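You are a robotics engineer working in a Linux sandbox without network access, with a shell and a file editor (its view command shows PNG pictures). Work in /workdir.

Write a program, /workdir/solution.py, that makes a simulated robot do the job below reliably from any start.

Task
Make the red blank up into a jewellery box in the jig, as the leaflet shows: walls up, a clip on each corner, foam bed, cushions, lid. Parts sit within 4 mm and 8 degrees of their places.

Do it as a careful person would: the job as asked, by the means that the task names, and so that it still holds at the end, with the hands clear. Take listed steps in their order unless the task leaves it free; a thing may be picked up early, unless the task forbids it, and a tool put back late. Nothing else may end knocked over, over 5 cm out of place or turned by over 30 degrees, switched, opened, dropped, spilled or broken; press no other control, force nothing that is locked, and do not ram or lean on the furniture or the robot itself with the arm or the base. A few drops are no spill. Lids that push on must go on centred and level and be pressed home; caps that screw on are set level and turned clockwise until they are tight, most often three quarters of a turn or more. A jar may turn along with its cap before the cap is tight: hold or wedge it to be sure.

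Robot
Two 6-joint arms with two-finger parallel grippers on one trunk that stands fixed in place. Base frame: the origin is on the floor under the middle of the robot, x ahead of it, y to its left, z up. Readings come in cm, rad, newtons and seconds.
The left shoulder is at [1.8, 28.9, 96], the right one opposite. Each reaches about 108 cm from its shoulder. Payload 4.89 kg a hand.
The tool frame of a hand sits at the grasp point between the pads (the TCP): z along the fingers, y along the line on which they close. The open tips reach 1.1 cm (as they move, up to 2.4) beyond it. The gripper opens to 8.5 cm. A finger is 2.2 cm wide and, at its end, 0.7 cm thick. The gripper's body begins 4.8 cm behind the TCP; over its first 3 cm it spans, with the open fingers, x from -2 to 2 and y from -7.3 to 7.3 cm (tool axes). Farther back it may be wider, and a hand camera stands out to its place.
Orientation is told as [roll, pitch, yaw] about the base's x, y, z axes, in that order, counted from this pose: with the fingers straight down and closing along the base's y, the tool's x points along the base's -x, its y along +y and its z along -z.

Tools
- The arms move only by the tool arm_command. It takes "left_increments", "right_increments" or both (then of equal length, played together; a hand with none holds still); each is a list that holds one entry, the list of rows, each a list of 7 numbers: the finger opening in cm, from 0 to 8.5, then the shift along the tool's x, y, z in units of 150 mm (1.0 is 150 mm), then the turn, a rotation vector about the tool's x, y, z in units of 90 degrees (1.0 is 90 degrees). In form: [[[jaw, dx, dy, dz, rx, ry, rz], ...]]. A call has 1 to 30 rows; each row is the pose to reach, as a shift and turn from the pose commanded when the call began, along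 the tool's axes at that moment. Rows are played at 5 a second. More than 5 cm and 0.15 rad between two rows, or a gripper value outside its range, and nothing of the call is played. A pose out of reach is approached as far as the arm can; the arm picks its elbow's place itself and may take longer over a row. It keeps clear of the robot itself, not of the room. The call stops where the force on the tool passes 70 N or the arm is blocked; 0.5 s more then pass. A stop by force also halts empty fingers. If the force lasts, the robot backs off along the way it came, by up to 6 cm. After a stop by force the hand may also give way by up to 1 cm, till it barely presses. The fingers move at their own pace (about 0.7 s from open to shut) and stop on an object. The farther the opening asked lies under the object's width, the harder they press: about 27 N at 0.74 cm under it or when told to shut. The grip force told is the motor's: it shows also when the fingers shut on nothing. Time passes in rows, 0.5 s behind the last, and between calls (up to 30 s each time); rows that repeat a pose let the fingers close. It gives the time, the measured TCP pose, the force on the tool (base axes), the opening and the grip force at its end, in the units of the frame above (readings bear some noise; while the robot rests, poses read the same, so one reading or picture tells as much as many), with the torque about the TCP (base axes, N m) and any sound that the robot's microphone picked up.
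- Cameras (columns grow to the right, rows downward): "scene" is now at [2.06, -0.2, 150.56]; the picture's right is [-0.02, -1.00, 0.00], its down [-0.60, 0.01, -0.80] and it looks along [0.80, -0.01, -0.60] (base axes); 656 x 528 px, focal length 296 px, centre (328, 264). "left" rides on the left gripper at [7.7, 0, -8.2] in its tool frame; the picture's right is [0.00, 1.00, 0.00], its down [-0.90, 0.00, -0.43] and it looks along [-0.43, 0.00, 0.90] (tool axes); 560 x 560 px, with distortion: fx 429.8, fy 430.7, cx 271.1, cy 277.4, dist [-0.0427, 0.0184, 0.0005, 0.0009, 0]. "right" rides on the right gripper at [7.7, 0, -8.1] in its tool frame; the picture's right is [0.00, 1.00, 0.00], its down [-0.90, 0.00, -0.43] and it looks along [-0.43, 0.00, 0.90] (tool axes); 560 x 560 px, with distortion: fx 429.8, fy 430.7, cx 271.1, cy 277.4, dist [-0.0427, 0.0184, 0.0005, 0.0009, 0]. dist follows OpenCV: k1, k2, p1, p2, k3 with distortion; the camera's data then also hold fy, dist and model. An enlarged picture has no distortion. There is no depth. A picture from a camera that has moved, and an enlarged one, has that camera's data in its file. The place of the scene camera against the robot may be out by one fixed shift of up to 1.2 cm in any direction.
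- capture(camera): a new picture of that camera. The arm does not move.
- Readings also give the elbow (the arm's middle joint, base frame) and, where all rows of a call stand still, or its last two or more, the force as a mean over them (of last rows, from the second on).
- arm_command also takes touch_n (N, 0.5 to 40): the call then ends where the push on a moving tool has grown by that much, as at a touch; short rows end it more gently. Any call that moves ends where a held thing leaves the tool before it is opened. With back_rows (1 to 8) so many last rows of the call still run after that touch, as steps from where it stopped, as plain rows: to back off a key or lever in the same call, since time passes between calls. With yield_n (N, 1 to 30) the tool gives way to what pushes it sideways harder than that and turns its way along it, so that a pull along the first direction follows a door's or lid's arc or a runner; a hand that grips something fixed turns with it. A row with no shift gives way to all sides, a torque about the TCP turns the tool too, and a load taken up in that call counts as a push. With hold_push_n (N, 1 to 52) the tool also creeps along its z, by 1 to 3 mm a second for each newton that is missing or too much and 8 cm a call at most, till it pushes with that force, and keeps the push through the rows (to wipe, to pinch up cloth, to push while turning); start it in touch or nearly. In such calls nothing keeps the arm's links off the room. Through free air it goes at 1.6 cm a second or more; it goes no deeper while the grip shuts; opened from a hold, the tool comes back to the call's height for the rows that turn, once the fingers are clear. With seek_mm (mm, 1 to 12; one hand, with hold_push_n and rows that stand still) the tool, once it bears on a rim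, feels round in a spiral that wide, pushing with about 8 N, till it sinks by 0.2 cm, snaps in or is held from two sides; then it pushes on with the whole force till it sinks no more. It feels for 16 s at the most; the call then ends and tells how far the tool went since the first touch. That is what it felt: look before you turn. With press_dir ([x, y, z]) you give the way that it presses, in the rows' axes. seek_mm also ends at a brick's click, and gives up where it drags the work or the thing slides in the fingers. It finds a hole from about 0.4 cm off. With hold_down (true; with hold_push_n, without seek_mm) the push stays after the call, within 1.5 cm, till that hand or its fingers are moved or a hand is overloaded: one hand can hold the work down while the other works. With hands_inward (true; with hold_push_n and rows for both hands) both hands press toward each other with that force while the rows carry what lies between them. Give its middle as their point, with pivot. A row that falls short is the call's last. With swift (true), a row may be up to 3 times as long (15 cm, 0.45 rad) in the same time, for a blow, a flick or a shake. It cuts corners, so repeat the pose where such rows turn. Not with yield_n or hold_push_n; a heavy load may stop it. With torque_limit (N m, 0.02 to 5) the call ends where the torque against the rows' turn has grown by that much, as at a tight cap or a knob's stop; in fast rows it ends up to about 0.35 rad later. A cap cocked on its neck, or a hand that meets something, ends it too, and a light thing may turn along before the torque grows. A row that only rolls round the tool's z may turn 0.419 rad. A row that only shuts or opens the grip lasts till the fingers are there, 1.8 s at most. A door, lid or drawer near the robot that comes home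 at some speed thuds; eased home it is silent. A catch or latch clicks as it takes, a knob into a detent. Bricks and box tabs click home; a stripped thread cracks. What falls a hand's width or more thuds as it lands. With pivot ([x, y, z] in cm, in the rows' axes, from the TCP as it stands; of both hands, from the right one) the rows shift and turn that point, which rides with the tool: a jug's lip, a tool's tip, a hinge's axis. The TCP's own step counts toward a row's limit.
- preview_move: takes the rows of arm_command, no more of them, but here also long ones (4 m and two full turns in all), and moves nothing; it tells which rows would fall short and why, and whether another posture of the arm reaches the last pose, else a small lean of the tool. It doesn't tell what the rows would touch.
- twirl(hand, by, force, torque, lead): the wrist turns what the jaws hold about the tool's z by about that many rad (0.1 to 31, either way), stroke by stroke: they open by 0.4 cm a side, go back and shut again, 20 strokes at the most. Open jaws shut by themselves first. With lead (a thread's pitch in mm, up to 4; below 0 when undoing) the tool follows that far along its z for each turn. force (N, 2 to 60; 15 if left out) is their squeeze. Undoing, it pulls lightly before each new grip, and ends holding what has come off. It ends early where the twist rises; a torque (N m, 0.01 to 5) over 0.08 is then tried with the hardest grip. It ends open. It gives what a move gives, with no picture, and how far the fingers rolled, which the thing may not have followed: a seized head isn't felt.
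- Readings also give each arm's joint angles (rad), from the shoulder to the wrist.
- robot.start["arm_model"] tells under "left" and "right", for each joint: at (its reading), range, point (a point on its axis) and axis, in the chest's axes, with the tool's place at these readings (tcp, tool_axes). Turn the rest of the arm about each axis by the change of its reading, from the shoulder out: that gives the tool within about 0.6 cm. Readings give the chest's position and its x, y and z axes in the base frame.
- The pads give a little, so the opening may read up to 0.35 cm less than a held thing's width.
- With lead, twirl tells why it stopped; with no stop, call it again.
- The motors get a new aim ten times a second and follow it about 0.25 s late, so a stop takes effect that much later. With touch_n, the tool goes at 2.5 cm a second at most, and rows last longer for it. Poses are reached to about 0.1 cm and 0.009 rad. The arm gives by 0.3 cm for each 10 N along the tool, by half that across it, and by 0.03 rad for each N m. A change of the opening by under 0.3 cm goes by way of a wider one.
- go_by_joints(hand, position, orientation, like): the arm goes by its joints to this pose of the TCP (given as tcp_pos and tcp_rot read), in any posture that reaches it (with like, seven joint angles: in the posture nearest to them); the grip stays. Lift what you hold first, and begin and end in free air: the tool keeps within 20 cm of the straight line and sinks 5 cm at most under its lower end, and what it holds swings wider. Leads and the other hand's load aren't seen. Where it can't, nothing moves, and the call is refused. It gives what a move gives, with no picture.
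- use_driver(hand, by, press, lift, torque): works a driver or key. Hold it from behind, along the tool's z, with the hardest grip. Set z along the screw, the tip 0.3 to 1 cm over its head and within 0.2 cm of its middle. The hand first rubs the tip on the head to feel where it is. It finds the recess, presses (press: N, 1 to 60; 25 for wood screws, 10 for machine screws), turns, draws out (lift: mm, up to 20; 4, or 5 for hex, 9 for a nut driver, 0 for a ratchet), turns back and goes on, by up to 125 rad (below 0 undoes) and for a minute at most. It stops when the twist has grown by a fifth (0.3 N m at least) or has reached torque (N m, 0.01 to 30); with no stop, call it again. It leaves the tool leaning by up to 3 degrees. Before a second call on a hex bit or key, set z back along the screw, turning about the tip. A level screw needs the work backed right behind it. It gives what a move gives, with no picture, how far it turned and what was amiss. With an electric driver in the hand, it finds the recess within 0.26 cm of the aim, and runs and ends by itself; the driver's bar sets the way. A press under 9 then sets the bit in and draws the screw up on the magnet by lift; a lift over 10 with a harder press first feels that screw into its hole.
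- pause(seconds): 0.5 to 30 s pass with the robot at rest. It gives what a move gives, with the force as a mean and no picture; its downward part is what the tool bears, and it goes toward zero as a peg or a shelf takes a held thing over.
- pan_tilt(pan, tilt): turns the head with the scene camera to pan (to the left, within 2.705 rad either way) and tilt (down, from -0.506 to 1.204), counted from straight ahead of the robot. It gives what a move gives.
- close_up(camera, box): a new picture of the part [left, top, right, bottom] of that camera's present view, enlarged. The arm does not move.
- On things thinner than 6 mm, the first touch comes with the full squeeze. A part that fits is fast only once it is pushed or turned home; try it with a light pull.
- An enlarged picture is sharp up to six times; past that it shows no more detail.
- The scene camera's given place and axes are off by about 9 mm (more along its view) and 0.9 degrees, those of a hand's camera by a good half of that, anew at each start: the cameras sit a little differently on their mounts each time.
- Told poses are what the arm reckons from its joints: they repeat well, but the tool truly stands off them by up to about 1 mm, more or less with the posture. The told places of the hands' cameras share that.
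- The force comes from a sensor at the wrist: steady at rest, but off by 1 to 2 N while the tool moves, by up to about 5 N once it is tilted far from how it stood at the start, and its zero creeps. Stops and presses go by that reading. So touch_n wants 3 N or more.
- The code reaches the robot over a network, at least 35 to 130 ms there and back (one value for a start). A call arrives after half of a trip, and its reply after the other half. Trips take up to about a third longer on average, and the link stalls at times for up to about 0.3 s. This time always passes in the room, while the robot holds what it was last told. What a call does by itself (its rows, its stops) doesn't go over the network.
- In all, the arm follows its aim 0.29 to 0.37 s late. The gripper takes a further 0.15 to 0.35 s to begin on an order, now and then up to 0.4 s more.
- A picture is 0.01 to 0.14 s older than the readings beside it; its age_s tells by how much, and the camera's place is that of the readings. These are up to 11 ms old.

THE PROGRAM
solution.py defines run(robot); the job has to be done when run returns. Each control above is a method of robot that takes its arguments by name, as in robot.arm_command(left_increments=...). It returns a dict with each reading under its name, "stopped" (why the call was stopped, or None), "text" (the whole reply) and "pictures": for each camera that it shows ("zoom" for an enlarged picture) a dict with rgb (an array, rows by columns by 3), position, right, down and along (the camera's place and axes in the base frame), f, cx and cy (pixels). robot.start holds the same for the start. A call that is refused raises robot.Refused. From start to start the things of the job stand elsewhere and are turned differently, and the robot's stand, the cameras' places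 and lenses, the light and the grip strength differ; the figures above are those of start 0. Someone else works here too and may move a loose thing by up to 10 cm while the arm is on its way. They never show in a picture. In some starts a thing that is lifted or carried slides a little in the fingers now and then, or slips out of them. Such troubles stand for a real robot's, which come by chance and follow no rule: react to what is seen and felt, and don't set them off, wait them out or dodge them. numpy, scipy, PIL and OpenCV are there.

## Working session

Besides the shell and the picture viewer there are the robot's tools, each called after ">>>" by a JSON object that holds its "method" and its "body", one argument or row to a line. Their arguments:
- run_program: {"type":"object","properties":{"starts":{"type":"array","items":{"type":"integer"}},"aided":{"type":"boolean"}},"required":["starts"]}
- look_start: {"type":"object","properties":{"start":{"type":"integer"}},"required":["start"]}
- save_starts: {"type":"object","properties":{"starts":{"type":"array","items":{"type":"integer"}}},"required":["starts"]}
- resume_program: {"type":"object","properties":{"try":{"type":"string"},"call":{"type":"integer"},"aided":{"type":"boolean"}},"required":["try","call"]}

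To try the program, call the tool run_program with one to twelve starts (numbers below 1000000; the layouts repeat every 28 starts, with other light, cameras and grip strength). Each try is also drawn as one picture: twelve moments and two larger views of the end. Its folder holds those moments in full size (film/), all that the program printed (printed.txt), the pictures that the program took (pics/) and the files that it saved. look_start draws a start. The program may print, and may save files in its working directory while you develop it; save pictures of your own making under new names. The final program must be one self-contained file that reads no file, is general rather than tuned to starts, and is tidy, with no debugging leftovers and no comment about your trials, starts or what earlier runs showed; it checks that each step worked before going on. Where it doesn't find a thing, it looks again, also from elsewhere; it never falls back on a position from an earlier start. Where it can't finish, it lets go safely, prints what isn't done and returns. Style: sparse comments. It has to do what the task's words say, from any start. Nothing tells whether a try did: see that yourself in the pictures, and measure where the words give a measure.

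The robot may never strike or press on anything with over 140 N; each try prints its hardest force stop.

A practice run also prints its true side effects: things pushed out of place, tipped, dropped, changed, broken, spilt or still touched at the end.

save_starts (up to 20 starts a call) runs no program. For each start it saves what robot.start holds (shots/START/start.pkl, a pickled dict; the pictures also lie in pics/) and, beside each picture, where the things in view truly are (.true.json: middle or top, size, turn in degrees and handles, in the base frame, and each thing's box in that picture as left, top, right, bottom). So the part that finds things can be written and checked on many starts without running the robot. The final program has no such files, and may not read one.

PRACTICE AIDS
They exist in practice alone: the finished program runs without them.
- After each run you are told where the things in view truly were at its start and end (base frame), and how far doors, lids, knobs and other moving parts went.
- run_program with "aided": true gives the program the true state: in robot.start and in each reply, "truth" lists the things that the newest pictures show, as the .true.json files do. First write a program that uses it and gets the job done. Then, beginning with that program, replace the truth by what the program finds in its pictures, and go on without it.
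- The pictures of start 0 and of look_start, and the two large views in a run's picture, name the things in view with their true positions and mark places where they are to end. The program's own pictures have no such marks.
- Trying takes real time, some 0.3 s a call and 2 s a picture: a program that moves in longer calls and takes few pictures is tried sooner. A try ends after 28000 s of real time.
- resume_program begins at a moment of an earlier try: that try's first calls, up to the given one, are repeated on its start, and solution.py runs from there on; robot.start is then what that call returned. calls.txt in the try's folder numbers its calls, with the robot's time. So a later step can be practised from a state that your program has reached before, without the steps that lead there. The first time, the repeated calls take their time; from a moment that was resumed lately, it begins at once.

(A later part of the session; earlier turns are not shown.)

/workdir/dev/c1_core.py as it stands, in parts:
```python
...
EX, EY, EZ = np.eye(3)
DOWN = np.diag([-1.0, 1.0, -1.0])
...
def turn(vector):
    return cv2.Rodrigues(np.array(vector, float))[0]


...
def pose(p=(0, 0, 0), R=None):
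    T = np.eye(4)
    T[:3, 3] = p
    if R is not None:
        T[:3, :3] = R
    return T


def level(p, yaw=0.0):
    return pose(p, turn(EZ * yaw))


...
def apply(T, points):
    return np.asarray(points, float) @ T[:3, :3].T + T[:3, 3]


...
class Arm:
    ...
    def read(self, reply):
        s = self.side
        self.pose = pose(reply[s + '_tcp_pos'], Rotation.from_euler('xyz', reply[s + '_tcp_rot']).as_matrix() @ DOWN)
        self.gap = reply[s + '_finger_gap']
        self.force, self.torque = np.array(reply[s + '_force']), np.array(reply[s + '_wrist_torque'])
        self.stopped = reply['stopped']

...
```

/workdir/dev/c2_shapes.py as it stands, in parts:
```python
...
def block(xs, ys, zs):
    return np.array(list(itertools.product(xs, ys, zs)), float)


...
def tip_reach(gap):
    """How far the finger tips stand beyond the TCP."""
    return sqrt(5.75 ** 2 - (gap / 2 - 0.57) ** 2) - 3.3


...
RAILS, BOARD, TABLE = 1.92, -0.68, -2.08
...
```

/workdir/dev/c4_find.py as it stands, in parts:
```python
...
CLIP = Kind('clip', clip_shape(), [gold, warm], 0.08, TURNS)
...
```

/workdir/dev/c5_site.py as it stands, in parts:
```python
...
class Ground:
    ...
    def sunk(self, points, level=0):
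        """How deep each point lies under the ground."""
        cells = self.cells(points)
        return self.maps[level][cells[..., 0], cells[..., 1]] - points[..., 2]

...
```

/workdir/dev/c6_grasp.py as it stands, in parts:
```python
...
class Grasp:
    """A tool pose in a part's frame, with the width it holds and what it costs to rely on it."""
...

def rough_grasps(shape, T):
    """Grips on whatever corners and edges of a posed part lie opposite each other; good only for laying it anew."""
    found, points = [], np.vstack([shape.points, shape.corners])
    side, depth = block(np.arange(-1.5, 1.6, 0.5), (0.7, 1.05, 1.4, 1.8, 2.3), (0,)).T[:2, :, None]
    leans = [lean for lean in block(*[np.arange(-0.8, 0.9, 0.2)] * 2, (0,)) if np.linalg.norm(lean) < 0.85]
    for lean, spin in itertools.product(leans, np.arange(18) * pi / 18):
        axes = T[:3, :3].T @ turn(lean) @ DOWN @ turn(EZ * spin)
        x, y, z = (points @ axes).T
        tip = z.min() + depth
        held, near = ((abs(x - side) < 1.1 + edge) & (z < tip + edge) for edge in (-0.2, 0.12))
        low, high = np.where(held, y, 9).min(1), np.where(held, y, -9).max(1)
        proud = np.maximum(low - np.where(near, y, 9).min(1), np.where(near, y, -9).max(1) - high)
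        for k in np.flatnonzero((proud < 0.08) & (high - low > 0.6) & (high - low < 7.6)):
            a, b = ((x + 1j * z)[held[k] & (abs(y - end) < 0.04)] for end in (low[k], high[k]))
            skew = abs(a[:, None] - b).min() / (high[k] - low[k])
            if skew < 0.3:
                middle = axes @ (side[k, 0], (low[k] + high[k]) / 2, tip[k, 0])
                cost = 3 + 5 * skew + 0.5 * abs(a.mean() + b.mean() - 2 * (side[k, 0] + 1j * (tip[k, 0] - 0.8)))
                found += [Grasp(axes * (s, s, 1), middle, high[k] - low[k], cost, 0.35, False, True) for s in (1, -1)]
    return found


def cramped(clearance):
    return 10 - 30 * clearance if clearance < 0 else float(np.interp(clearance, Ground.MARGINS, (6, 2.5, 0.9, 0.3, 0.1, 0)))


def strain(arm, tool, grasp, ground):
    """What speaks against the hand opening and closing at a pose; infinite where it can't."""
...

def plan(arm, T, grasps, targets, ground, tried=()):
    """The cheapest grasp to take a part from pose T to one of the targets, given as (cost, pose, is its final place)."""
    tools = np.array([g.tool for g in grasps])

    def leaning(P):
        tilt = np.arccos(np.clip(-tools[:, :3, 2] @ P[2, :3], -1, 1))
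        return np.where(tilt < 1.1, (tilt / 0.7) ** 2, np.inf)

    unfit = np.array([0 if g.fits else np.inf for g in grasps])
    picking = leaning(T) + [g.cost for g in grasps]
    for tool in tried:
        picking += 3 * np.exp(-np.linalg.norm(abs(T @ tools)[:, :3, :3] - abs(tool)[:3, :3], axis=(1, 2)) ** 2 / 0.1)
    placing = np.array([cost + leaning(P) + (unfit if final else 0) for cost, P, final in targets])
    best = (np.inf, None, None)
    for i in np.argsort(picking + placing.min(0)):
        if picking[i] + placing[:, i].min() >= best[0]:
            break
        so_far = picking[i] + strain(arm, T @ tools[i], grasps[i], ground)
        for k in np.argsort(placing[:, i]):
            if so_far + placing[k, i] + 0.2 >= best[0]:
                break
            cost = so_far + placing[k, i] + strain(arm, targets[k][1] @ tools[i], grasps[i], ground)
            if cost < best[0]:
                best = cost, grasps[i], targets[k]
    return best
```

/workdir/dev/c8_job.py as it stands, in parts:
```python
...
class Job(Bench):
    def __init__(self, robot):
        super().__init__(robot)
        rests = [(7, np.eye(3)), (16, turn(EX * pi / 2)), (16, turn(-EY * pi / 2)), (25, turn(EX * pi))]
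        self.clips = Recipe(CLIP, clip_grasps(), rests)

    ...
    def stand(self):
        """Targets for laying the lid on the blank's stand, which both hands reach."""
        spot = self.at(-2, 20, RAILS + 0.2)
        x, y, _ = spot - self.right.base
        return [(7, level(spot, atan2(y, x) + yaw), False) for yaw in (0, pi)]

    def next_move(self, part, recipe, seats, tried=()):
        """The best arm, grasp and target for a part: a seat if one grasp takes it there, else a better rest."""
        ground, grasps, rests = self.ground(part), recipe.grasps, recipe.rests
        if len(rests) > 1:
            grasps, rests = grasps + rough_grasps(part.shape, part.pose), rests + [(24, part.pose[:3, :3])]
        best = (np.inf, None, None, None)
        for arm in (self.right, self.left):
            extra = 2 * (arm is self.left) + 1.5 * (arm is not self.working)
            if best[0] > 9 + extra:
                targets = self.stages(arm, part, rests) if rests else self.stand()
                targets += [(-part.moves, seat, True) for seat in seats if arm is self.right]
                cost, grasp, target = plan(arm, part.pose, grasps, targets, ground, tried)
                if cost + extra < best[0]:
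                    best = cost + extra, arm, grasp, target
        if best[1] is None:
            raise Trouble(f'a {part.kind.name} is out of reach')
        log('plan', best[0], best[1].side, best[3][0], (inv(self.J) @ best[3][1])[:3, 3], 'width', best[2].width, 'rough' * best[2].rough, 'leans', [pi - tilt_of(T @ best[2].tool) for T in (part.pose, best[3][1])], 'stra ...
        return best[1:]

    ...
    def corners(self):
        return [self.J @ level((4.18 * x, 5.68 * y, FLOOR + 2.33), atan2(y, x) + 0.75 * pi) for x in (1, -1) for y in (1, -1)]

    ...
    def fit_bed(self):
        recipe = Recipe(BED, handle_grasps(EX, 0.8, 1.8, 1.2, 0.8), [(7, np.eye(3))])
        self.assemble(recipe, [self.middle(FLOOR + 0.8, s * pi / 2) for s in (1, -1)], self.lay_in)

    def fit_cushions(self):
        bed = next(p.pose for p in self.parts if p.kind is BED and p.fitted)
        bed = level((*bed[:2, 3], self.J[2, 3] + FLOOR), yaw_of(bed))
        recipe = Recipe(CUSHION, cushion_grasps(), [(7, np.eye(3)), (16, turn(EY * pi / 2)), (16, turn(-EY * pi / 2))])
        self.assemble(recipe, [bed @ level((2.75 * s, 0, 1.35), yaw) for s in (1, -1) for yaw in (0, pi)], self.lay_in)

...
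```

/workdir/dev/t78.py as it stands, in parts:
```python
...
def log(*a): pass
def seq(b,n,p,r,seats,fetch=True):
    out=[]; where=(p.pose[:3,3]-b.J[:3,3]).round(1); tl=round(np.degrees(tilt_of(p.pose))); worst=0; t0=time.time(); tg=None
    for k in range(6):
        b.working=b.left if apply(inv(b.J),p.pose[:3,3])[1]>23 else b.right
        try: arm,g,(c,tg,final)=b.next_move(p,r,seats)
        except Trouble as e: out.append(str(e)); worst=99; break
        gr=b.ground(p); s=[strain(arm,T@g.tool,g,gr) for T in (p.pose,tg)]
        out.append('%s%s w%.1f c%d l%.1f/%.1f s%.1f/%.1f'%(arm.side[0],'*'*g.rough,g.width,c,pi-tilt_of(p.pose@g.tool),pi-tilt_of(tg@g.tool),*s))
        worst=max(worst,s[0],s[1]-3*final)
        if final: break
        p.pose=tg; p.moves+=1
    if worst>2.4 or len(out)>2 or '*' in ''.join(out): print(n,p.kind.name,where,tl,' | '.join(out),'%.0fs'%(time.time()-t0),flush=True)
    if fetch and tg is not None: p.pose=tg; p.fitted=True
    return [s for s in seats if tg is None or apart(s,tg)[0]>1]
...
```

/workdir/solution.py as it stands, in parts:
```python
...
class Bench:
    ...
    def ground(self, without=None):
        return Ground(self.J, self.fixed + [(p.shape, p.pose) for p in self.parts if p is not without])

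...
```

```bash
cd /workdir/dev; cat > ed.py <<'E'
def sub(path, old, new, n=1):
    s=open(path).read(); assert s.count(old)>=1, (path, old); open(path,'w').write(s.replace(old,new))
def cut(path, a, b, new):
    s=open(path).read(); i=s.index(a); j=s.index(b,i) if b else len(s); open(path,'w').write(s[:i]+new+s[j:])
E
python - <<'E'
exec(open('ed.py').read())
cut('c6_grasp.py','def rough_grasps(','def cramped(','''def rough_grasps(shape, T, ground):
    """Grips on whatever corners and edges of a posed part lie opposite each other; good only for laying it anew."""
    found, points = [], np.vstack([shape.points, shape.corners])
    side, depth = block(np.arange(-1.6, 1.7, 0.2), np.arange(0.5, 2.8, 0.2), (0,)).T[:2]
    leans = [lean for lean in block(*[np.arange(-0.8, 0.9, 0.2)] * 2, (0,)) if np.linalg.norm(lean) < 0.85]
    tips = block(np.linspace(-1.1, 1.1, 5), (0, 0.95), (0,))
    for lean, spin in itertools.product(leans, np.arange(18) * pi / 18):
        axes = T[:3, :3].T @ turn(lean) @ DOWN @ turn(EZ * spin)
        x, y, z = (points @ axes).T.astype(np.float32)
        tip = z.min() + depth
        inward = np.minimum(1.1 - abs(x - side[:, None]), tip[:, None] - z).astype(np.float32)
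        (low, lowest), (high, highest) = ([s * np.where(inward > edge, s * y, -9).max(1) for edge in (0.15, -0.1)] for s in (-1, 1))
        ends = np.hstack([np.column_stack([side, end, tip])[:, None] + s * tips for s, end in [(-1, low), (1, high)]])
        ends = apply(T @ pose(R=axes), ends)
        tight = sum(w * (ground.sunk(ends, k).max(1) > 0) for k, w in enumerate((5, 3, 1.5, 0.5)))
        cost = 0.3 * abs(side) + 0.5 * abs(depth - 1.6)
        good = np.flatnonzero((np.maximum(low - lowest, highest - high) < 0.08) & (high - low > 0.6) & (high - low < 7.6))
        for k in good[np.argsort((tight + cost)[good])[:4]]:
            a, b = ((x + 1j * z)[(inward[k] > 0.15) & (abs(y - end) < 0.04)] for end in (low[k], high[k]))
            skew = abs(a[:, None] - b).min() / (high[k] - low[k])
            middle = axes @ (side[k], (low[k] + high[k]) / 2, tip[k])
            if skew < 0.3:
                found += [Grasp(axes * (s, s, 1), middle, high[k] - low[k], 3 + cost[k] + 6 * skew, 0.3, False, True) for s in (1, -1)]
    return found


''')
cut('c6_grasp.py','def plan(',None,'''def plan(arm, T, grasps, targets, ground, floor, tried=()):
    """The cheapest grasp to take a part from pose T to one of the targets, given as (cost, pose, is its final place)."""
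    tools = np.array([g.tool for g in grasps])
    tips = np.array([apply(g.tool, block((-1.1, 1.1), (-g.opening / 2 - 0.7, g.opening / 2 + 0.7), (tip_reach(g.opening),))) for g in grasps])

    def leaning(P, floor):
        tilt = np.arccos(np.clip(-tools[:, :3, 2] @ P[2, :3], -1, 1))
        return np.where((tilt < 1.1) & ((tips @ P[2, :3]).min(1) + P[2, 3] > floor), (tilt / 0.7) ** 2, np.inf)

    unfit = np.array([0 if g.fits else np.inf for g in grasps])
    picking = leaning(T, floor + TABLE - BOARD) + [g.cost for g in grasps]
    for tool in tried:
        picking += 3 * np.exp(-np.linalg.norm(abs(T @ tools)[:, :3, :3] - abs(tool)[:3, :3], axis=(1, 2)) ** 2 / 0.1)
    placing = np.array([cost + leaning(P, floor + 0.1) + (unfit if final else 0) for cost, P, final in targets])
    best = (np.inf, None, None)
    for i in np.argsort(picking + placing.min(0)):
        if picking[i] + placing[:, i].min() >= best[0]:
            break
        so_far = picking[i] + strain(arm, T @ tools[i], grasps[i], ground)
        for k in np.argsort(placing[:, i]):
            if so_far + placing[k, i] + 0.2 >= best[0]:
                break
            cost = so_far + placing[k, i] + strain(arm, targets[k][1] @ tools[i], grasps[i], ground)
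            if cost < best[0]:
                best = cost, grasps[i], targets[k]
    return best
''')
sub('c8_job.py','rough_grasps(part.shape, part.pose), rests + [(24,','rough_grasps(part.shape, part.pose, ground), rests + [(22,')
sub('c8_job.py','plan(arm, part.pose, grasps, targets, ground, tried)','plan(arm, part.pose, grasps, targets, ground, self.J[2, 3] + BOARD, tried)')
sub('c8_job.py','''        rests = [(7, np.eye(3)), (16, turn(EX * pi / 2)), (16, turn(-EY * pi / 2)), (25, turn(EX * pi))]
''','''        sides = [turn(EX * pi / 2), turn(-EY * pi / 2)]
        tipping = [R @ turn(EZ * a) for R in sides for a in (-0.55, 0.55)]
        rests = [(4, np.eye(3))] + [(13, R) for R in sides] + [(16, R) for R in tipping] + [(22, turn(EX * pi))]
''')
sub('c8_job.py','[(7, np.eye(3)), (16, turn(EY * pi / 2)), (16, turn(-EY * pi / 2))]','[(4, np.eye(3)), (13, turn(EY * pi / 2)), (13, turn(-EY * pi / 2))]')
sub('c8_job.py','0.8), [(7, np.eye(3))])','0.8), [(4, np.eye(3))])')
sub('c8_job.py','return [(7, level(spot','return [(4, level(spot')
sub('c8_job.py','best[0] > 9 + extra','best[0] > 7 + extra')
sub('t78.py','[(7, np.eye(3)), (16, turn(EY * pi / 2)), (16, turn(-EY * pi / 2))]','[(4, np.eye(3)), (13, turn(EY * pi / 2)), (13, turn(-EY * pi / 2))]')
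sub('t78.py','0.8), [(7, np.eye(3))])','0.8), [(4, np.eye(3))])')
sub('t78.py','p.pose=tg; p.moves+=1','p.pose=settle(p,tg); p.moves+=1')
sub('t78.py','def seq(','''def settle(p,T):
    com=(np.array([-.35,-.35,.15]) if p.kind is CLIP else np.zeros(3)); C=p.shape.corners-com
    z0=(apply(T,p.shape.corners)[:,2]).min(); R=T[:3,:3]
    for st in (0.05,0.01,0.002):
        for _ in range(200):
            c=[turn(st*np.array([cos(a),sin(a),0]))@R for a in np.arange(24)*pi/12]+[R]
            k=int(np.argmax([(C@r[2]).min() for r in c]))
            if k==24: break
            R=c[k]
    return pose((T[0,3],T[1,3],z0-(p.shape.corners@R[2]).min()),R)
def seq(''')
sub('t78.py',"' | '.join(out)","p0.round(1),' | '.join(out)")
sub('t78.py',"out=[]; where","p0=p.pose[2,:3].copy(); out=[]; where")
E
export OMP_NUM_THREADS=1 OPENBLAS_NUM_THREADS=1; S="1 15 19 21 27 12 10 16"; time (python t78.py 0 $S > /tmp/a0 2>&1 & python t78.py 1 $S > /tmp/a1 2>&1; wait); sort -ns /tmp/a0 /tmp/a1
```

```text
1 clip [ 11.1 -22.6  -0.9] 90 [1. 0. 0.] r w0.7 c13 l0.3/0.3 s0.3/0.0 | r w0.7 c4 l0.5/1.0 s0.0/0.3 | r w0.7 c-2 l0.0/0.0 s0.1/0.2 10s
1 clip [ 10.8 -27.9  -1. ] 89 [-0.  1.  0.] r* w0.7 c13 l0.2/0.2 s0.4/0.0 | r w0.7 c4 l0.5/1.0 s0.0/0.3 | r w0.7 c-2 l0.0/0.0 s0.1/0.1 10s
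10 clip [ 14.7 -12.8  -0.8] 92 [-1.  -0.2 -0. ] r* w1.6 c13 l0.8/0.9 s0.3/0.1 | r w0.7 c4 l0.5/1.0 s0.0/0.3 | r w0.7 c-2 l0.0/0.0 s0.1/0.2 12s
12 clip [14.7 -3.1 -1.1] 179 [ 0. -0. -1.] r w0.7 c14 l0.5/1.0 s6.8/0.1 | r w0.7 c4 l0.5/1.0 s0.2/0.3 | r w0.7 c-2 l0.0/0.0 s0.1/0.2 10s
16 clip [ 14.  -19.9  -1. ] 90 [-0.1 -1.   0. ] r* w2.5 c4 l0.7/0.9 s0.2/0.1 | r w0.7 c-1 l0.0/0.0 s0.1/0.1 7s
19 clip [10.6 -1.6 -1.1] 120 [-0.7 -0.5 -0.5] r* w2.5 c22 l0.6/0.6 s2.5/0.1 | r w1.6 c16 l1.0/0.8 s0.3/0.1 | r w0.7 c4 l0.5/1.0 s0.0/0.3 | r w0.7 c-3 l0.0/0.0 s0.1/0.1 19s
19 clip [13.7  6.7 -1.7] 89 [-0.7 -0.7  0. ] r* w3.5 c22 l0.2/0.2 s1.5/0.3 | r w1.6 c16 l1.0/0.8 s0.3/0.3 | r w0.7 c4 l0.5/1.0 s0.0/0.3 | r w0.7 c-3 l0.0/0.0 s0.1/0.1 16s
21 clip [ 10.7 -15.7  -0.7] 42 [-0.5 -0.5  0.7] r* w0.7 c4 l0.3/1.0 s0.4/0.1 | r w0.7 c-1 l0.0/0.0 s0.1/0.2 7s
27 clip [ 11.6 -12.5  -1. ] 89 [-0.5 -0.8  0. ] r w1.6 c16 l0.6/1.0 s0.9/0.0 | r w0.7 c4 l0.5/1.0 s0.0/0.3 | r w0.7 c-2 l0.0/0.0 s0.1/0.1 10s
27 cushion [13.3  9.2 -0.5] 1 [-0. -0.  1.] r* w3.7 c4 l0.4/0.5 s0.3/0.0 | r w3.6 c-1 l0.0/0.0 s0.0/1.0 10s
real	3m39.656s
user	6m23.313s
sys	0m3.175s
```

```bash
cd /workdir/dev; sed -n '/def next_move/,/def put_aside/p' c8_job.py | cut -c1-170; sed -n '/^def rough_grasps/,/^def cramped/p' c6_grasp.py | head -8
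```

```text
    def next_move(self, part, recipe, seats, tried=()):
        """The best arm, grasp and target for a part: a seat if one grasp takes it there, else a better rest."""
        ground, grasps, rests = self.ground(part), recipe.grasps, recipe.rests
        if len(rests) > 1:
            grasps, rests = grasps + rough_grasps(part.shape, part.pose, ground), rests + [(22, part.pose[:3, :3])]
        best = (np.inf, None, None, None)
        for arm in (self.right, self.left):
            extra = 2 * (arm is self.left) + 1.5 * (arm is not self.working)
            if best[0] > 7 + extra:
                targets = self.stages(arm, part, rests) if rests else self.stand()
                targets += [(-part.moves, seat, True) for seat in seats if arm is self.right]
                cost, grasp, target = plan(arm, part.pose, grasps, targets, ground, self.J[2, 3] + BOARD, tried)
                if cost + extra < best[0]:
                    best = cost + extra, arm, grasp, target
        if best[1] is None:
            raise Trouble(f'a {part.kind.name} is out of reach')
        log('plan', best[0], best[1].side, best[3][0], (inv(self.J) @ best[3][1])[:3, 3], 'width', best[2].width, 'rough' * best[2].rough, 'leans', [pi - tilt_of(T @ best
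        return best[1:]

    def bring(self, part, recipe, seats, fetch=True):
        """Lays a part down anew until one grasp takes it to a seat; with fetch, grips it then."""
        tried, before, arm = [], None, None
        for _ in range(14):
            self.renew(arm or (self.left if apply(inv(self.J), part.pose[:3, 3])[1] > 23 else self.right), part)
            arm, grasp, (_, target, final) = self.next_move(part, recipe, seats, tried)
            if final and not fetch:
                return
            if arm is not self.working:
                continue
            sure, before = before is not None and apart(before, part.pose)[0] < 0.2, part.pose
            if not self.take(arm, part, grasp, sure):
                tried += [part.pose @ grasp.tool] if sure else []
            elif final:
                return grasp, target
            else:
                self.set_down(arm, part, grasp, target)
                tried, arm, part.moves = [], None, part.moves + 1
        raise Trouble(f'a {part.kind.name} could not be picked up')

    def put_aside(self, part, grasp):
def rough_grasps(shape, T, ground):
    """Grips on whatever corners and edges of a posed part lie opposite each other; good only for laying it anew."""
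    found, points = [], np.vstack([shape.points, shape.corners])
    side, depth = block(np.arange(-1.6, 1.7, 0.2), np.arange(0.5, 2.8, 0.2), (0,)).T[:2]
    leans = [lean for lean in block(*[np.arange(-0.8, 0.9, 0.2)] * 2, (0,)) if np.linalg.norm(lean) < 0.85]
    tips = block(np.linspace(-1.1, 1.1, 5), (0, 0.95), (0,))
    for lean, spin in itertools.product(leans, np.arange(18) * pi / 18):
        axes = T[:3, :3].T @ turn(lean) @ DOWN @ turn(EZ * spin)
```

```bash
cd /workdir/dev; ls; wc -l c[0-9]_*.py dbg.py; cat build.sh; cat t70.py
```

```text
bedT.pkl
build.sh
c1_core.py
c2_shapes.py
c3_fit.py
c4_find.py
c5_site.py
c6_grasp.py
c7_bench.py
c8_job.py
clipT.pkl
cushionT.pkl
dbg.py
e_0.py
e_1.py
e_2.py
e_3.py
e_4.py
e_5.py
e_6.py
e_blank.py
e_survey.py
e_sv.py
ed.py
explib.py
lcalT.pkl
lg.sh
lidT.pkl
mont.py
off.py
t1.py
t10.py
t11.py
t12.py
t13.py
t14.py
t15.py
t16.py
t17.py
t18.py
t19.py
t2.py
t20.py
t21.py
t3.py
t4.py
t5.py
t6.py
t64.py
t68.py
t69.py
t7.py
t70.py
t71.py
t72.py
t73.py
t74.py
t75.py
t76.py
t77.py
t78.py
t8.py
t9.py
  240 c1_core.py
  195 c2_shapes.py
  115 c3_fit.py
  182 c4_find.py
  154 c5_site.py
  134 c6_grasp.py
  317 c7_bench.py
  326 c8_job.py
   62 dbg.py
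 1725 total
#!/bin/bash
cd /workdir; cat dev/c[0-9]_*.py dev/dbg.py dev/$1 > solution.py; python -c "import ast;ast.parse(open('solution.py').read())"
exec(open('off.py').read())
kind={'cushion':CUSHION,'clip':CLIP}[sys.argv[1]]; nm={'cushion':'ring cushion','clip':'corner clip'}[sys.argv[1]]
fs=sorted(glob.glob('/workdir/runs/0[12][90]*/*_inspect.pkl'))
for f in fs[int(sys.argv[2])::2]:
    d=pickle.load(open(f,'rb'))
    if d.get('kind')!=kind.name or 'edges' not in d: continue
    d=load(f); d['views'][0].arm.balance=d['balance']
    ts=things(d,nm)
    if not ts: continue
    t=min(ts,key=lambda t:np.linalg.norm(t['centre']-d['point']))
    b=Bench.__new__(Bench); b.J=d['J']; b.front,b.end=d['edges']
    t0=time.time()
    fo=kind.locate(d['views'],d['point'],b.on_table,[(FIXTURE,b.J,-0.15)])
    if not fo: print(f[14:30],'none'); continue
    e,c,T=fo[0]
    print(f[14:30],'%.2f %.2f'%(e,c),'tilt',round(np.degrees(tilt_of(T))),t['tilt'],'err %.2f'%np.linalg.norm(T[:3,3]-t['centre']),'%.1fs'%(time.time()-t0))
```

```bash
cd /workdir/dev; cat c1_core.py c2_shapes.py
```

```text
import itertools
from collections import namedtuple
from math import acos, asin, atan2, cos, hypot, pi, radians, sin, sqrt

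import cv2
import numpy as np
from scipy.spatial import ConvexHull, cKDTree
from scipy.spatial.transform import Rotation

# Lengths are in cm, angles in rad; a pose is a 4 x 4 matrix in the base frame.
EX, EY, EZ = np.eye(3)
DOWN = np.diag([-1.0, 1.0, -1.0])


class Trouble(Exception):
    pass


def unit(v):
    v = np.asarray(v, float)
    return v / np.maximum(np.linalg.norm(v, axis=-1, keepdims=True), 1e-12)


def turn(vector):
    return cv2.Rodrigues(np.array(vector, float))[0]


def turn_of(R):
    return Rotation.from_matrix(R[:3, :3]).as_rotvec()


def pose(p=(0, 0, 0), R=None):
    T = np.eye(4)
    T[:3, 3] = p
    if R is not None:
        T[:3, :3] = R
    return T


def level(p, yaw=0.0):
    return pose(p, turn(EZ * yaw))


def inv(T):
    return pose(-T[:3, :3].T @ T[:3, 3], T[:3, :3].T)


def apply(T, points):
    return np.asarray(points, float) @ T[:3, :3].T + T[:3, 3]


def shifted(T, by):
    return pose(T[:3, 3] + by, T[:3, :3])


def raised(T, by):
    return shifted(T, EZ * by)


def yaw_of(T):
    return atan2(T[1, 0] - T[0, 1], T[0, 0] + T[1, 1])


def tilt_of(T):
    return acos(np.clip(T[2, 2], -1, 1))


def apart(A, B):
    """Distance and angle between two poses."""
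    c = (np.sum(A[:3, :3] * B[:3, :3]) - 1) / 2
    return np.linalg.norm(A[:3, 3] - B[:3, 3]), acos(np.clip(c, -1, 1))


def between(A, B, k):
    w = turn_of(A[:3, :3].T @ B[:3, :3])
    return pose(A[:3, 3] + k * (B[:3, 3] - A[:3, 3]), A[:3, :3] @ turn(k * w))


def wrap(a):
    return (a + pi) % (2 * pi) - pi


# ---------------------------------------------------------------- arms and cameras

class View:
    """An undistorted picture and the pose of the hand that took it."""

    def __init__(self, picture, hand, arm):
        self.rgb = np.ascontiguousarray(picture['rgb'])
        self.f, self.centre = picture['f'], np.array([picture['cx'], picture['cy']])
        self.hand, self.arm, self.gap = hand, arm, arm.gap
        self.size = np.array(self.rgb.shape[1::-1])
        self.cache = {}

    @property
    def camera(self):
        return self.hand @ self.arm.mount

    def project(self, points, camera=None):
        q = apply(inv(self.camera if camera is None else camera), points)
        return q[..., :2] / np.maximum(q[..., 2:], 1.0) * self.f + self.centre

    def rays(self, pixels):
        q = (np.asarray(pixels, float) - self.centre) / self.f
        return unit(np.concatenate([q, np.ones_like(q[..., :1])], -1) @ self.camera[:3, :3].T)

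    def on_plane(self, pixels, z):
        origin, d = self.camera[:3, 3], self.rays(pixels)
        return origin + d * (z - origin[2]) / d[..., 2:]


class Arm:
    def __init__(self, robot, side):
        self.robot, self.side = robot, side
        self.read(robot.start)
        self.aim, self.jaw = self.pose, min(self.gap, 8.5)
        pic = robot.start['pictures'][side]
        axes = Rotation.from_matrix(np.column_stack([pic['right'], pic['down'], pic['along']])).as_matrix()
        self.mount = self.told_mount = inv(self.pose) @ pose(pic['position'], axes)
        self.balance = np.ones(3, np.float32)
        self.lens, self.frame = (pic['f'], pic['cx'], pic['cy']), pic['rgb'].shape[1::-1]
        model = robot.start['arm_model'][side]
        joint, axis = np.array(model['point']), np.array(model['axis'])
        self.base = joint[0] + robot.start['chest position']
        across = np.eye(3) - np.outer(axis[1], axis[1])
        self.upper = np.linalg.norm(across @ (joint[3] - joint[1]))
        self.fore = np.linalg.norm(across @ (joint[4] - joint[3]))
        self.offset = (joint[5] - joint[0]) @ axis[1]
        self.knuckle = abs((joint[6] - joint[5]) @ axis[5])
        self.length = abs((np.array(model['tcp']) - joint[5]) @ axis[6])

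    def read(self, reply):
        s = self.side
        self.pose = pose(reply[s + '_tcp_pos'], Rotation.from_euler('xyz', reply[s + '_tcp_rot']).as_matrix() @ DOWN)
        self.gap = reply[s + '_finger_gap']
        self.force, self.torque = np.array(reply[s + '_force']), np.array(reply[s + '_wrist_torque'])
        self.stopped = reply['stopped']

    def posture(self, T):
        """Spare reach, wrist spin and wrist place for a tool pose; None if the arm cannot take it."""
        z = T[:3, 2]
        w = T[:3, 3] - self.length * z - self.base
        r = hypot(w[0], w[1])
        if r < 25:
            return None
        heading = atan2(w[1], w[0]) - asin(self.offset / r)
        ahead, side = np.array([cos(heading), sin(heading), 0]), np.array([-sin(heading), cos(heading), 0])
        za, zs = z @ ahead, z @ side
        if abs(zs) > 0.9:
            return None
        link = (za * EZ - z[2] * ahead) / hypot(za, z[2])
        p = w - self.knuckle * link
        spare = self.upper + self.fore - hypot(p @ ahead, p[2])
        spin = atan2(link @ T[:3, 1], -link @ T[:3, 0])
        if not 0.8 < spare < 50 or abs(spin) > 2.95:
            return None
        return spare, spin, p + self.base

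    def leaning(self, point, lean, spin=0.0):
        """Tool pose at a point, leaning away from the shoulder and spun about its own axis."""
        d = np.asarray(point) - self.base
        heading = atan2(d[1], d[0]) - asin(self.offset / hypot(d[0], d[1]))
        return pose(point, turn(EZ * heading) @ turn(-EY * lean) @ DOWN @ turn(EZ * spin))

    def play(self, poses, hold=0, **options):
        """Runs through closely spaced poses; tells whether the last one was reached without a stop."""
        poses = list(poses) + [poses[-1]] * hold
        for first in range(0, len(poses), 30):
            part, back = poses[first:first + 30], inv(self.aim)
            rows = [[float(v) for v in (self.jaw, *(D[:3, 3] / 15), *(turn_of(D) / (pi / 2)))]
                    for D in (back @ T for T in part)]
            self.read(self.robot.arm_command(**{self.side + '_increments': [rows]}, **options))
            astray = apart(self.pose, part[-1])[0] > 1.5 and np.linalg.norm(self.force) < 12 and not self.stopped
            if astray: log('ASTRAY', (self.pose - part[-1])[:3, 3], hold)
            self.aim = self.pose if self.stopped else part[-1]
            if self.stopped:
                return False
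        return True

    def move(self, *targets, step=4.0, swing=0.14, jaw=None, hold=0, **options):
        if jaw is not None:
            self.jaw = float(np.clip(jaw, 0, 8.5))
        poses, last = [], self.aim
        for T in targets:
            distance, angle = apart(last, T)
            n = int(max(distance / step, angle / swing)) + 1
            poses += [between(last, T, (k + 1) / n) for k in range(n)]
            last = T
        return self.play(poses, hold, **options)

    def spins(self, A, B):
        """Poses from A to B that lean the short way and spin the way the wrist allows."""
        axis = np.cross(A[:3, 2], B[:3, 2])
        lean = unit(axis) * atan2(np.linalg.norm(axis), A[:3, 2] @ B[:3, 2])
        rest = turn_of((turn(lean) @ A[:3, :3]).T @ B[:3, :3])[2]
        a, b = self.posture(A), self.posture(B)
        if a and b:
            rest += 2 * pi * round((b[1] - a[1] - rest) / (2 * pi))
        n = int(max(apart(A, B)[0] / 4.5, hypot(np.linalg.norm(lean), rest) / 0.13)) + 1
        return [pose(A[:3, 3] + k * (B[:3, 3] - A[:3, 3]), turn(k * lean) @ A[:3, :3] @ turn(EZ * k * rest))
                for k in np.arange(1, n + 1) / n]

    def go(self, *targets, jaw=None, hold=0):
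        if jaw is not None:
            self.jaw = float(np.clip(jaw, 0, 8.5))
        poses = [self.aim]
        for T in targets:
            poses += self.spins(poses[-1], T)
        return self.play(poses[1:], hold)

    def grip(self, jaw):
        self.move(self.aim, jaw=jaw, hold=4)

    def descend(self, T, height):
        """Comes down on a pose through free air and notes what the arm falls short by, for the next move."""
        self.move(raised(T, height), step=1.0, swing=0.08)
        if self.move(T, step=0.4, hold=2, touch_n=6):
            log('   descend', (self.pose - T)[:3, 3], apart(self.pose, T)[1])
            self.aim = self.pose

    def holds(self, width):
        return max(width - 0.55, 0.1) < self.gap < width + 0.3

    def look(self, point=None, width=None):
        """A picture: the whole view, or an enlarged one of about that width round a point."""
        w, h = self.frame
        box = [0, 0, w, h]
        if point is not None:
            f, cx, cy = self.lens
            q = apply(inv(self.pose @ self.mount), point)
            half = np.clip(f * width / q[2] / 2, w / 12, min(w, h) / 2)
            u = np.clip(cx + f * q[0] / q[2], half, w - half)
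            v = np.clip(cy + f * q[1] / q[2], half, h - half)
            box = [int(round(c)) for c in (u - half, v - half, u + half, v + half)]
        return View(self.robot.close_up(camera=self.side, box=box)['pictures']['zoom'], self.pose, self)

    def sighting(self, point, distance, lean, spin=0.0):
        """Tool pose that has a point in the middle of the camera's view."""
        T = self.leaning(point, lean, spin)
        return shifted(T, -T[:3, :3] @ (self.mount[:3, 3] + distance * self.mount[:3, 2]))


# ---------------------------------------------------------------- shapes

def block(xs, ys, zs):
    return np.array(list(itertools.product(xs, ys, zs)), float)


def prism(profile, x0, x1):
    """A (y, z) profile drawn along x."""
    return np.array([(x, y, z) for x in (x0, x1) for y, z in profile], float)


def swapped(points):
    return points[:, [1, 0, 2]]


class Shape:
    """A union of convex pieces, each given by its corners."""

    def __init__(self, pieces, spacing=None, unseen=(), play=0.04, smooth=False):
        self.spacing, self.play, self.smooth = spacing, play, smooth
        self.pieces = [np.asarray(p, float) for p in pieces]
        self.hulls = [ConvexHull(p) for p in self.pieces]
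        self.planes = [np.unique(h.equations.round(5), axis=0) for h in self.hulls]
        corners = np.vstack([p for k, p in enumerate(self.pieces) if k not in unseen])
        self.corners = corners[ConvexHull(corners).vertices]
        if spacing:
            self.points, self.along, self.sides = self.creases(spacing, unseen)

    def depth(self, points):
        """Negative inside; outside, a lower bound of the distance."""
        return np.min([(points @ e[:, :3].T + e[:, 3]).max(-1) for e in self.planes], axis=0)

    def creases(self, spacing, unseen):
        """Points along the edges, with each edge's direction and the normals of its two faces."""
        points, along, sides = [], [], []
        for k, (corners, hull) in enumerate(zip(self.pieces, self.hulls)):
            for i, face in enumerate(hull.simplices if k not in unseen else []):
                for c, j in enumerate(hull.neighbors[i]):
                    normals = hull.equations[[i, j], :3]
                    a, b = corners[np.delete(face, c)]
                    n = int(np.linalg.norm(b - a) / spacing + 0.3)
                    if j > i and normals[0] @ normals[1] < 0.97:
                        points += [a + (b - a) * (m + 0.5) / n for m in range(n)]
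                        along += [unit(b - a)] * n
                        sides += [normals] * n
        points, along, sides = np.array(points), np.array(along), np.array(sides)
        u = unit(np.cross(along, [0.31, 0.57, 0.76]))
        angles = np.arange(32)[:, None, None] * pi / 16
        ring = points + 0.01 * (np.cos(angles) * u + np.sin(angles) * np.cross(along, u))
        inside = (self.depth(ring) < 0).sum(0)
        keep = (abs(inside - 16) > 1) & (inside < 31)
        for i, j in cKDTree(points).query_pairs(spacing / 3):
            keep[j] &= not (keep[i] and abs(along[i] @ along[j]) > 0.99 and
                            np.linalg.norm(np.cross(points[j] - points[i], along[i])) < 0.01)
        return points[keep], along[keep], sides[keep]

    def hides(self, eye, points, grow=-0.004):
        """Which points lie behind the shape as seen from the eye."""
        hidden, d = np.zeros(len(points), bool), points - eye
        for e in self.planes:
            start, rate = e[:, :3] @ eye + e[:, 3] - grow, d @ e[:, :3].T
            t = -start / np.where(abs(rate) < 1e-9, 1e-9, rate)
            enter, leave = np.where(rate < -1e-9, t, 0).max(1), np.where(rate < -1e-9, 1, t).min(1)
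            hidden |= np.maximum(enter, 0) < np.minimum(leave, 1)
        return hidden

    def outline(self, eye):
        seen = ~self.hides(eye, self.points)
        if self.smooth:
            seen &= (self.sides * (eye - self.points)[:, None]).sum(2).prod(1) < 0
        return self.points[seen], self.along[seen]

    def skin(self, spacing):
        """Points all over the surface."""
        points = []
        for corners, hull in zip(self.pieces, self.hulls):
            for a, b, c in corners[hull.simplices]:
                n = int(max(np.linalg.norm([a - b, b - c, c - a], axis=1)) / spacing) + 1
                i, j = np.triu_indices(n + 1)
                points.append(a + np.outer(i / n, b - a) + np.outer((n - j) / n, c - a))
        points = np.vstack(points)
        return points[np.unique((points / spacing * 1.5).round(), axis=0, return_index=True)[1]]


def tip_reach(gap):
    """How far the finger tips stand beyond the TCP."""
    return sqrt(5.75 ** 2 - (gap / 2 - 0.57) ** 2) - 3.3


def finger_pieces(gap):
    y, z = gap / 2, tip_reach(gap)
    pad = block((-1.1, 1.1), (y, y + 0.7), (z - 3.8, z))
    back = np.vstack([block((-1.1, 1.1), (y + 0.3, y + 0.9), (z - 1.2,)),
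                      block((-1.35, 1.35), (y + 0.1, y + 1.7), (z - 3.8,)),
                      block((-1.35, 1.35), (y + 0.1, y + 3.1), (z - 4.7, z - 5.7))])
    links = np.vstack([block((-1.95, 1.95), (y + 0.2, y + 1.4), (z - 4.0,)),
                       block((-1.95, 1.95), (y + 3.1,), (z - 4.8,)),
                       block((-1.95, 1.95), (0.7, 6.3 + gap / 14), (-6.2 - gap / 5, -9.5))])
    return [p * (1, side, 1) for p in (pad, back, links) for side in (1, -1)]


def fingers(gap, known={}):
    gap = round(max(gap, 0.0), 1)
    if gap not in known:
        known[gap] = Shape(finger_pieces(gap))
    return known[gap]


def jig_shape(inner=(5.15, 6.65), width=1.4, lengths=(3.5, 2.2), high=1.92, slope=(0.58, 0.68), plate=(6.8, 8.3)):
    pieces = [block((-plate[0], plate[0]), (-plate[1], plate[1]), (-0.6, 0))]
    for k in (0, 1):
        a = inner[k]
        rail = prism([(a, 0), (a + width, 0), (a + width, high), (a + slope[0], high), (a, high - slope[1])],
                     -lengths[k], lengths[k])
        pieces += [(rail if k else swapped(rail)) * (s, s, 1) for s in (1, -1)]
    pieces += [block((-7.8, 7.8), (-4.9, 4.9), (-0.6, -0.05)), block((-4.0, 4.0), (-9.3, 9.3), (-0.6, -0.05)),
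               block((-12, 12), (-12, 12), (-2, -0.6))]
    return Shape(pieces, 0.35, unseen=(5, 6, 7))


def clip_shape(wall=0.26, slot=0.24, roof=0.25, inner=1.12, lead=0.28, lead2=0.27, tip=0.09, bevel=0.11, long=2.4, high=1.6, iwall=0.22):
    """An L-shaped channel, open below, with its outer corner toward -x, -y."""
    a, b, c = wall, wall + slot, wall + slot + iwall
    outer = prism([(0, -high), (0, -roof), (a, -roof), (a, lead - high), (tip, -high)], 0, long)
    top = prism([(0, -roof), (0, -bevel), (bevel, 0), (c, 0), (c, -roof)], bevel, long)
    lip = prism([(b, -roof), (c, -roof), (c, -inner), (c - tip, -inner), (b, lead2 - inner)], b, long)
    return Shape([p + (-long / 2, -long / 2, high / 2) for q in (outer, top, lip) for p in (q, swapped(q))], 0.12, play=0.02)


def rounded(half, radius):
    ways = unit(block((0, 1), (0, 1), (0, 1))[1:])
    return np.vstack([(np.array(half) - radius + radius * ways) * s for s in block((-1, 1), (-1, 1), (-1, 1))])


def cushion_shape(wide=1.8, long=3.15, high=1.35, gap=0.05, radius=0.3):
    half = rounded((wide, (long - gap) / 2, high), radius)
    return Shape([half + EY * s * (long + gap) / 2 for s in (1, -1)], 0.2, play=0.04, smooth=True)


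def bed_shape(long=6.05, wide=4.55, high=0.8, bar=0.85, end=4.65, side=3.25):
    z = (-high, high)
    return Shape([block((-bar, bar), (-side, side), z)] + [
        p * (s, s, 1) for s in (1, -1)
        for p in (block((-long, long), (side, wide), z), block((end, long), (-side, side), z))], 0.35)


def lid_shape(long=7.25, wide=5.75, high=1.5, ribbon=0.74, kx=0.8, ky=1.0, kz=2.0, bx=3.6, by=1.4, bz=1.7, bl=0.2):
    """The origin is in the middle of the top face, under the knot."""
    loop = np.vstack([block((kx,), (-0.5, 0.5), (0.5, 1.4)), block((bx,), (-by, by), (bl, bz))])
    return Shape([block((-long, long), (-wide, wide), (-high, 0)), block((-ribbon, ribbon), (-wide, wide), (0, 0.02)),
                  block((-kx, kx), (-ky, ky), (0, kz)), loop, loop * (-1, 1, 1)], 0.35, unseen=(2, 3, 4))


# The blank's base, and its hinges: each with x along the crease and y along the flat wall.
HALF, WALL = np.array([5.0, 6.5]), 3.0
HINGES = [level((*(HALF * (-sin(a), cos(a))), 0), a) for a in (pi / 2, pi, -pi / 2, 0)]


def wall_block(k, short=0.0):
    return block((short - HALF[1 - k % 2], HALF[1 - k % 2] - short), (0, WALL), (-0.1, 0.1))


def blank_shape(folds=(0, 0, 0, 0), unseen=(), short=0.15):
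    """The blank with its near, right, far and left walls folded up by these angles."""
    walls = [apply(HINGES[k] @ pose(R=turn(EX * fold)), wall_block(k, short)) for k, fold in enumerate(folds)]
    return Shape(walls + [block((-HALF[0], HALF[0]), (-HALF[1], HALF[1]), (-0.1, 0.1))], 0.4, unseen)


def tray_shape(a, b, high, wall):
    """An open box with its origin under the middle of its floor."""
    z = (0, high)
    return Shape([p * (s, s, 1) for s in (1, -1) for p in (block((a - wall, a), (-b, b), z), block((-a, a), (b - wall, b), z))]
                 + [block((-a, a), (-b, b), (0, 0.2))], 0.5, unseen=(4,), play=0.08)


def hand_points(gap, known={}):
    """Points on the fingers, closely spaced at the tips, and on the hand's body and camera."""
    gap = round(gap, 1)
    if gap not in known:
        tips = fingers(gap).skin(0.25)
        rest = Shape(finger_pieces(gap) + [block((-4, 4), (-4.5, 4.5), (-7.5, -20)),
                                           block((4, 10.5), (-2.5, 2.5), (-6.5, -13))]).skin(0.9)
        edge = tip_reach(gap) - 2.0
        known[gap] = np.vstack([tips[tips[:, 2] > edge], rest[rest[:, 2] <= edge]]).astype(np.float32)
    return known[gap]


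# Heights over the jig's plate, and the board that carries the jig and the blank's stand.
RAILS, BOARD, TABLE = 1.92, -0.68, -2.08
JIG = jig_shape()
FIXTURE = Shape(JIG.pieces[:7] + [block((-13.5, 9.5), (-39, 44), (TABLE, BOARD)), block((-5.3, 1.3), (17.3, 23.7), (BOARD, RAILS))])
BEHIND = Shape([block((29, 45), (-70, 70), (TABLE, 24))])
TRAYS = [tray_shape(7.5, 8.5, 7.0, 0.8), tray_shape(6.25, 5.75, 1.6, 0.25), tray_shape(5.9, 5.4, 1.85, 0.25)]
```

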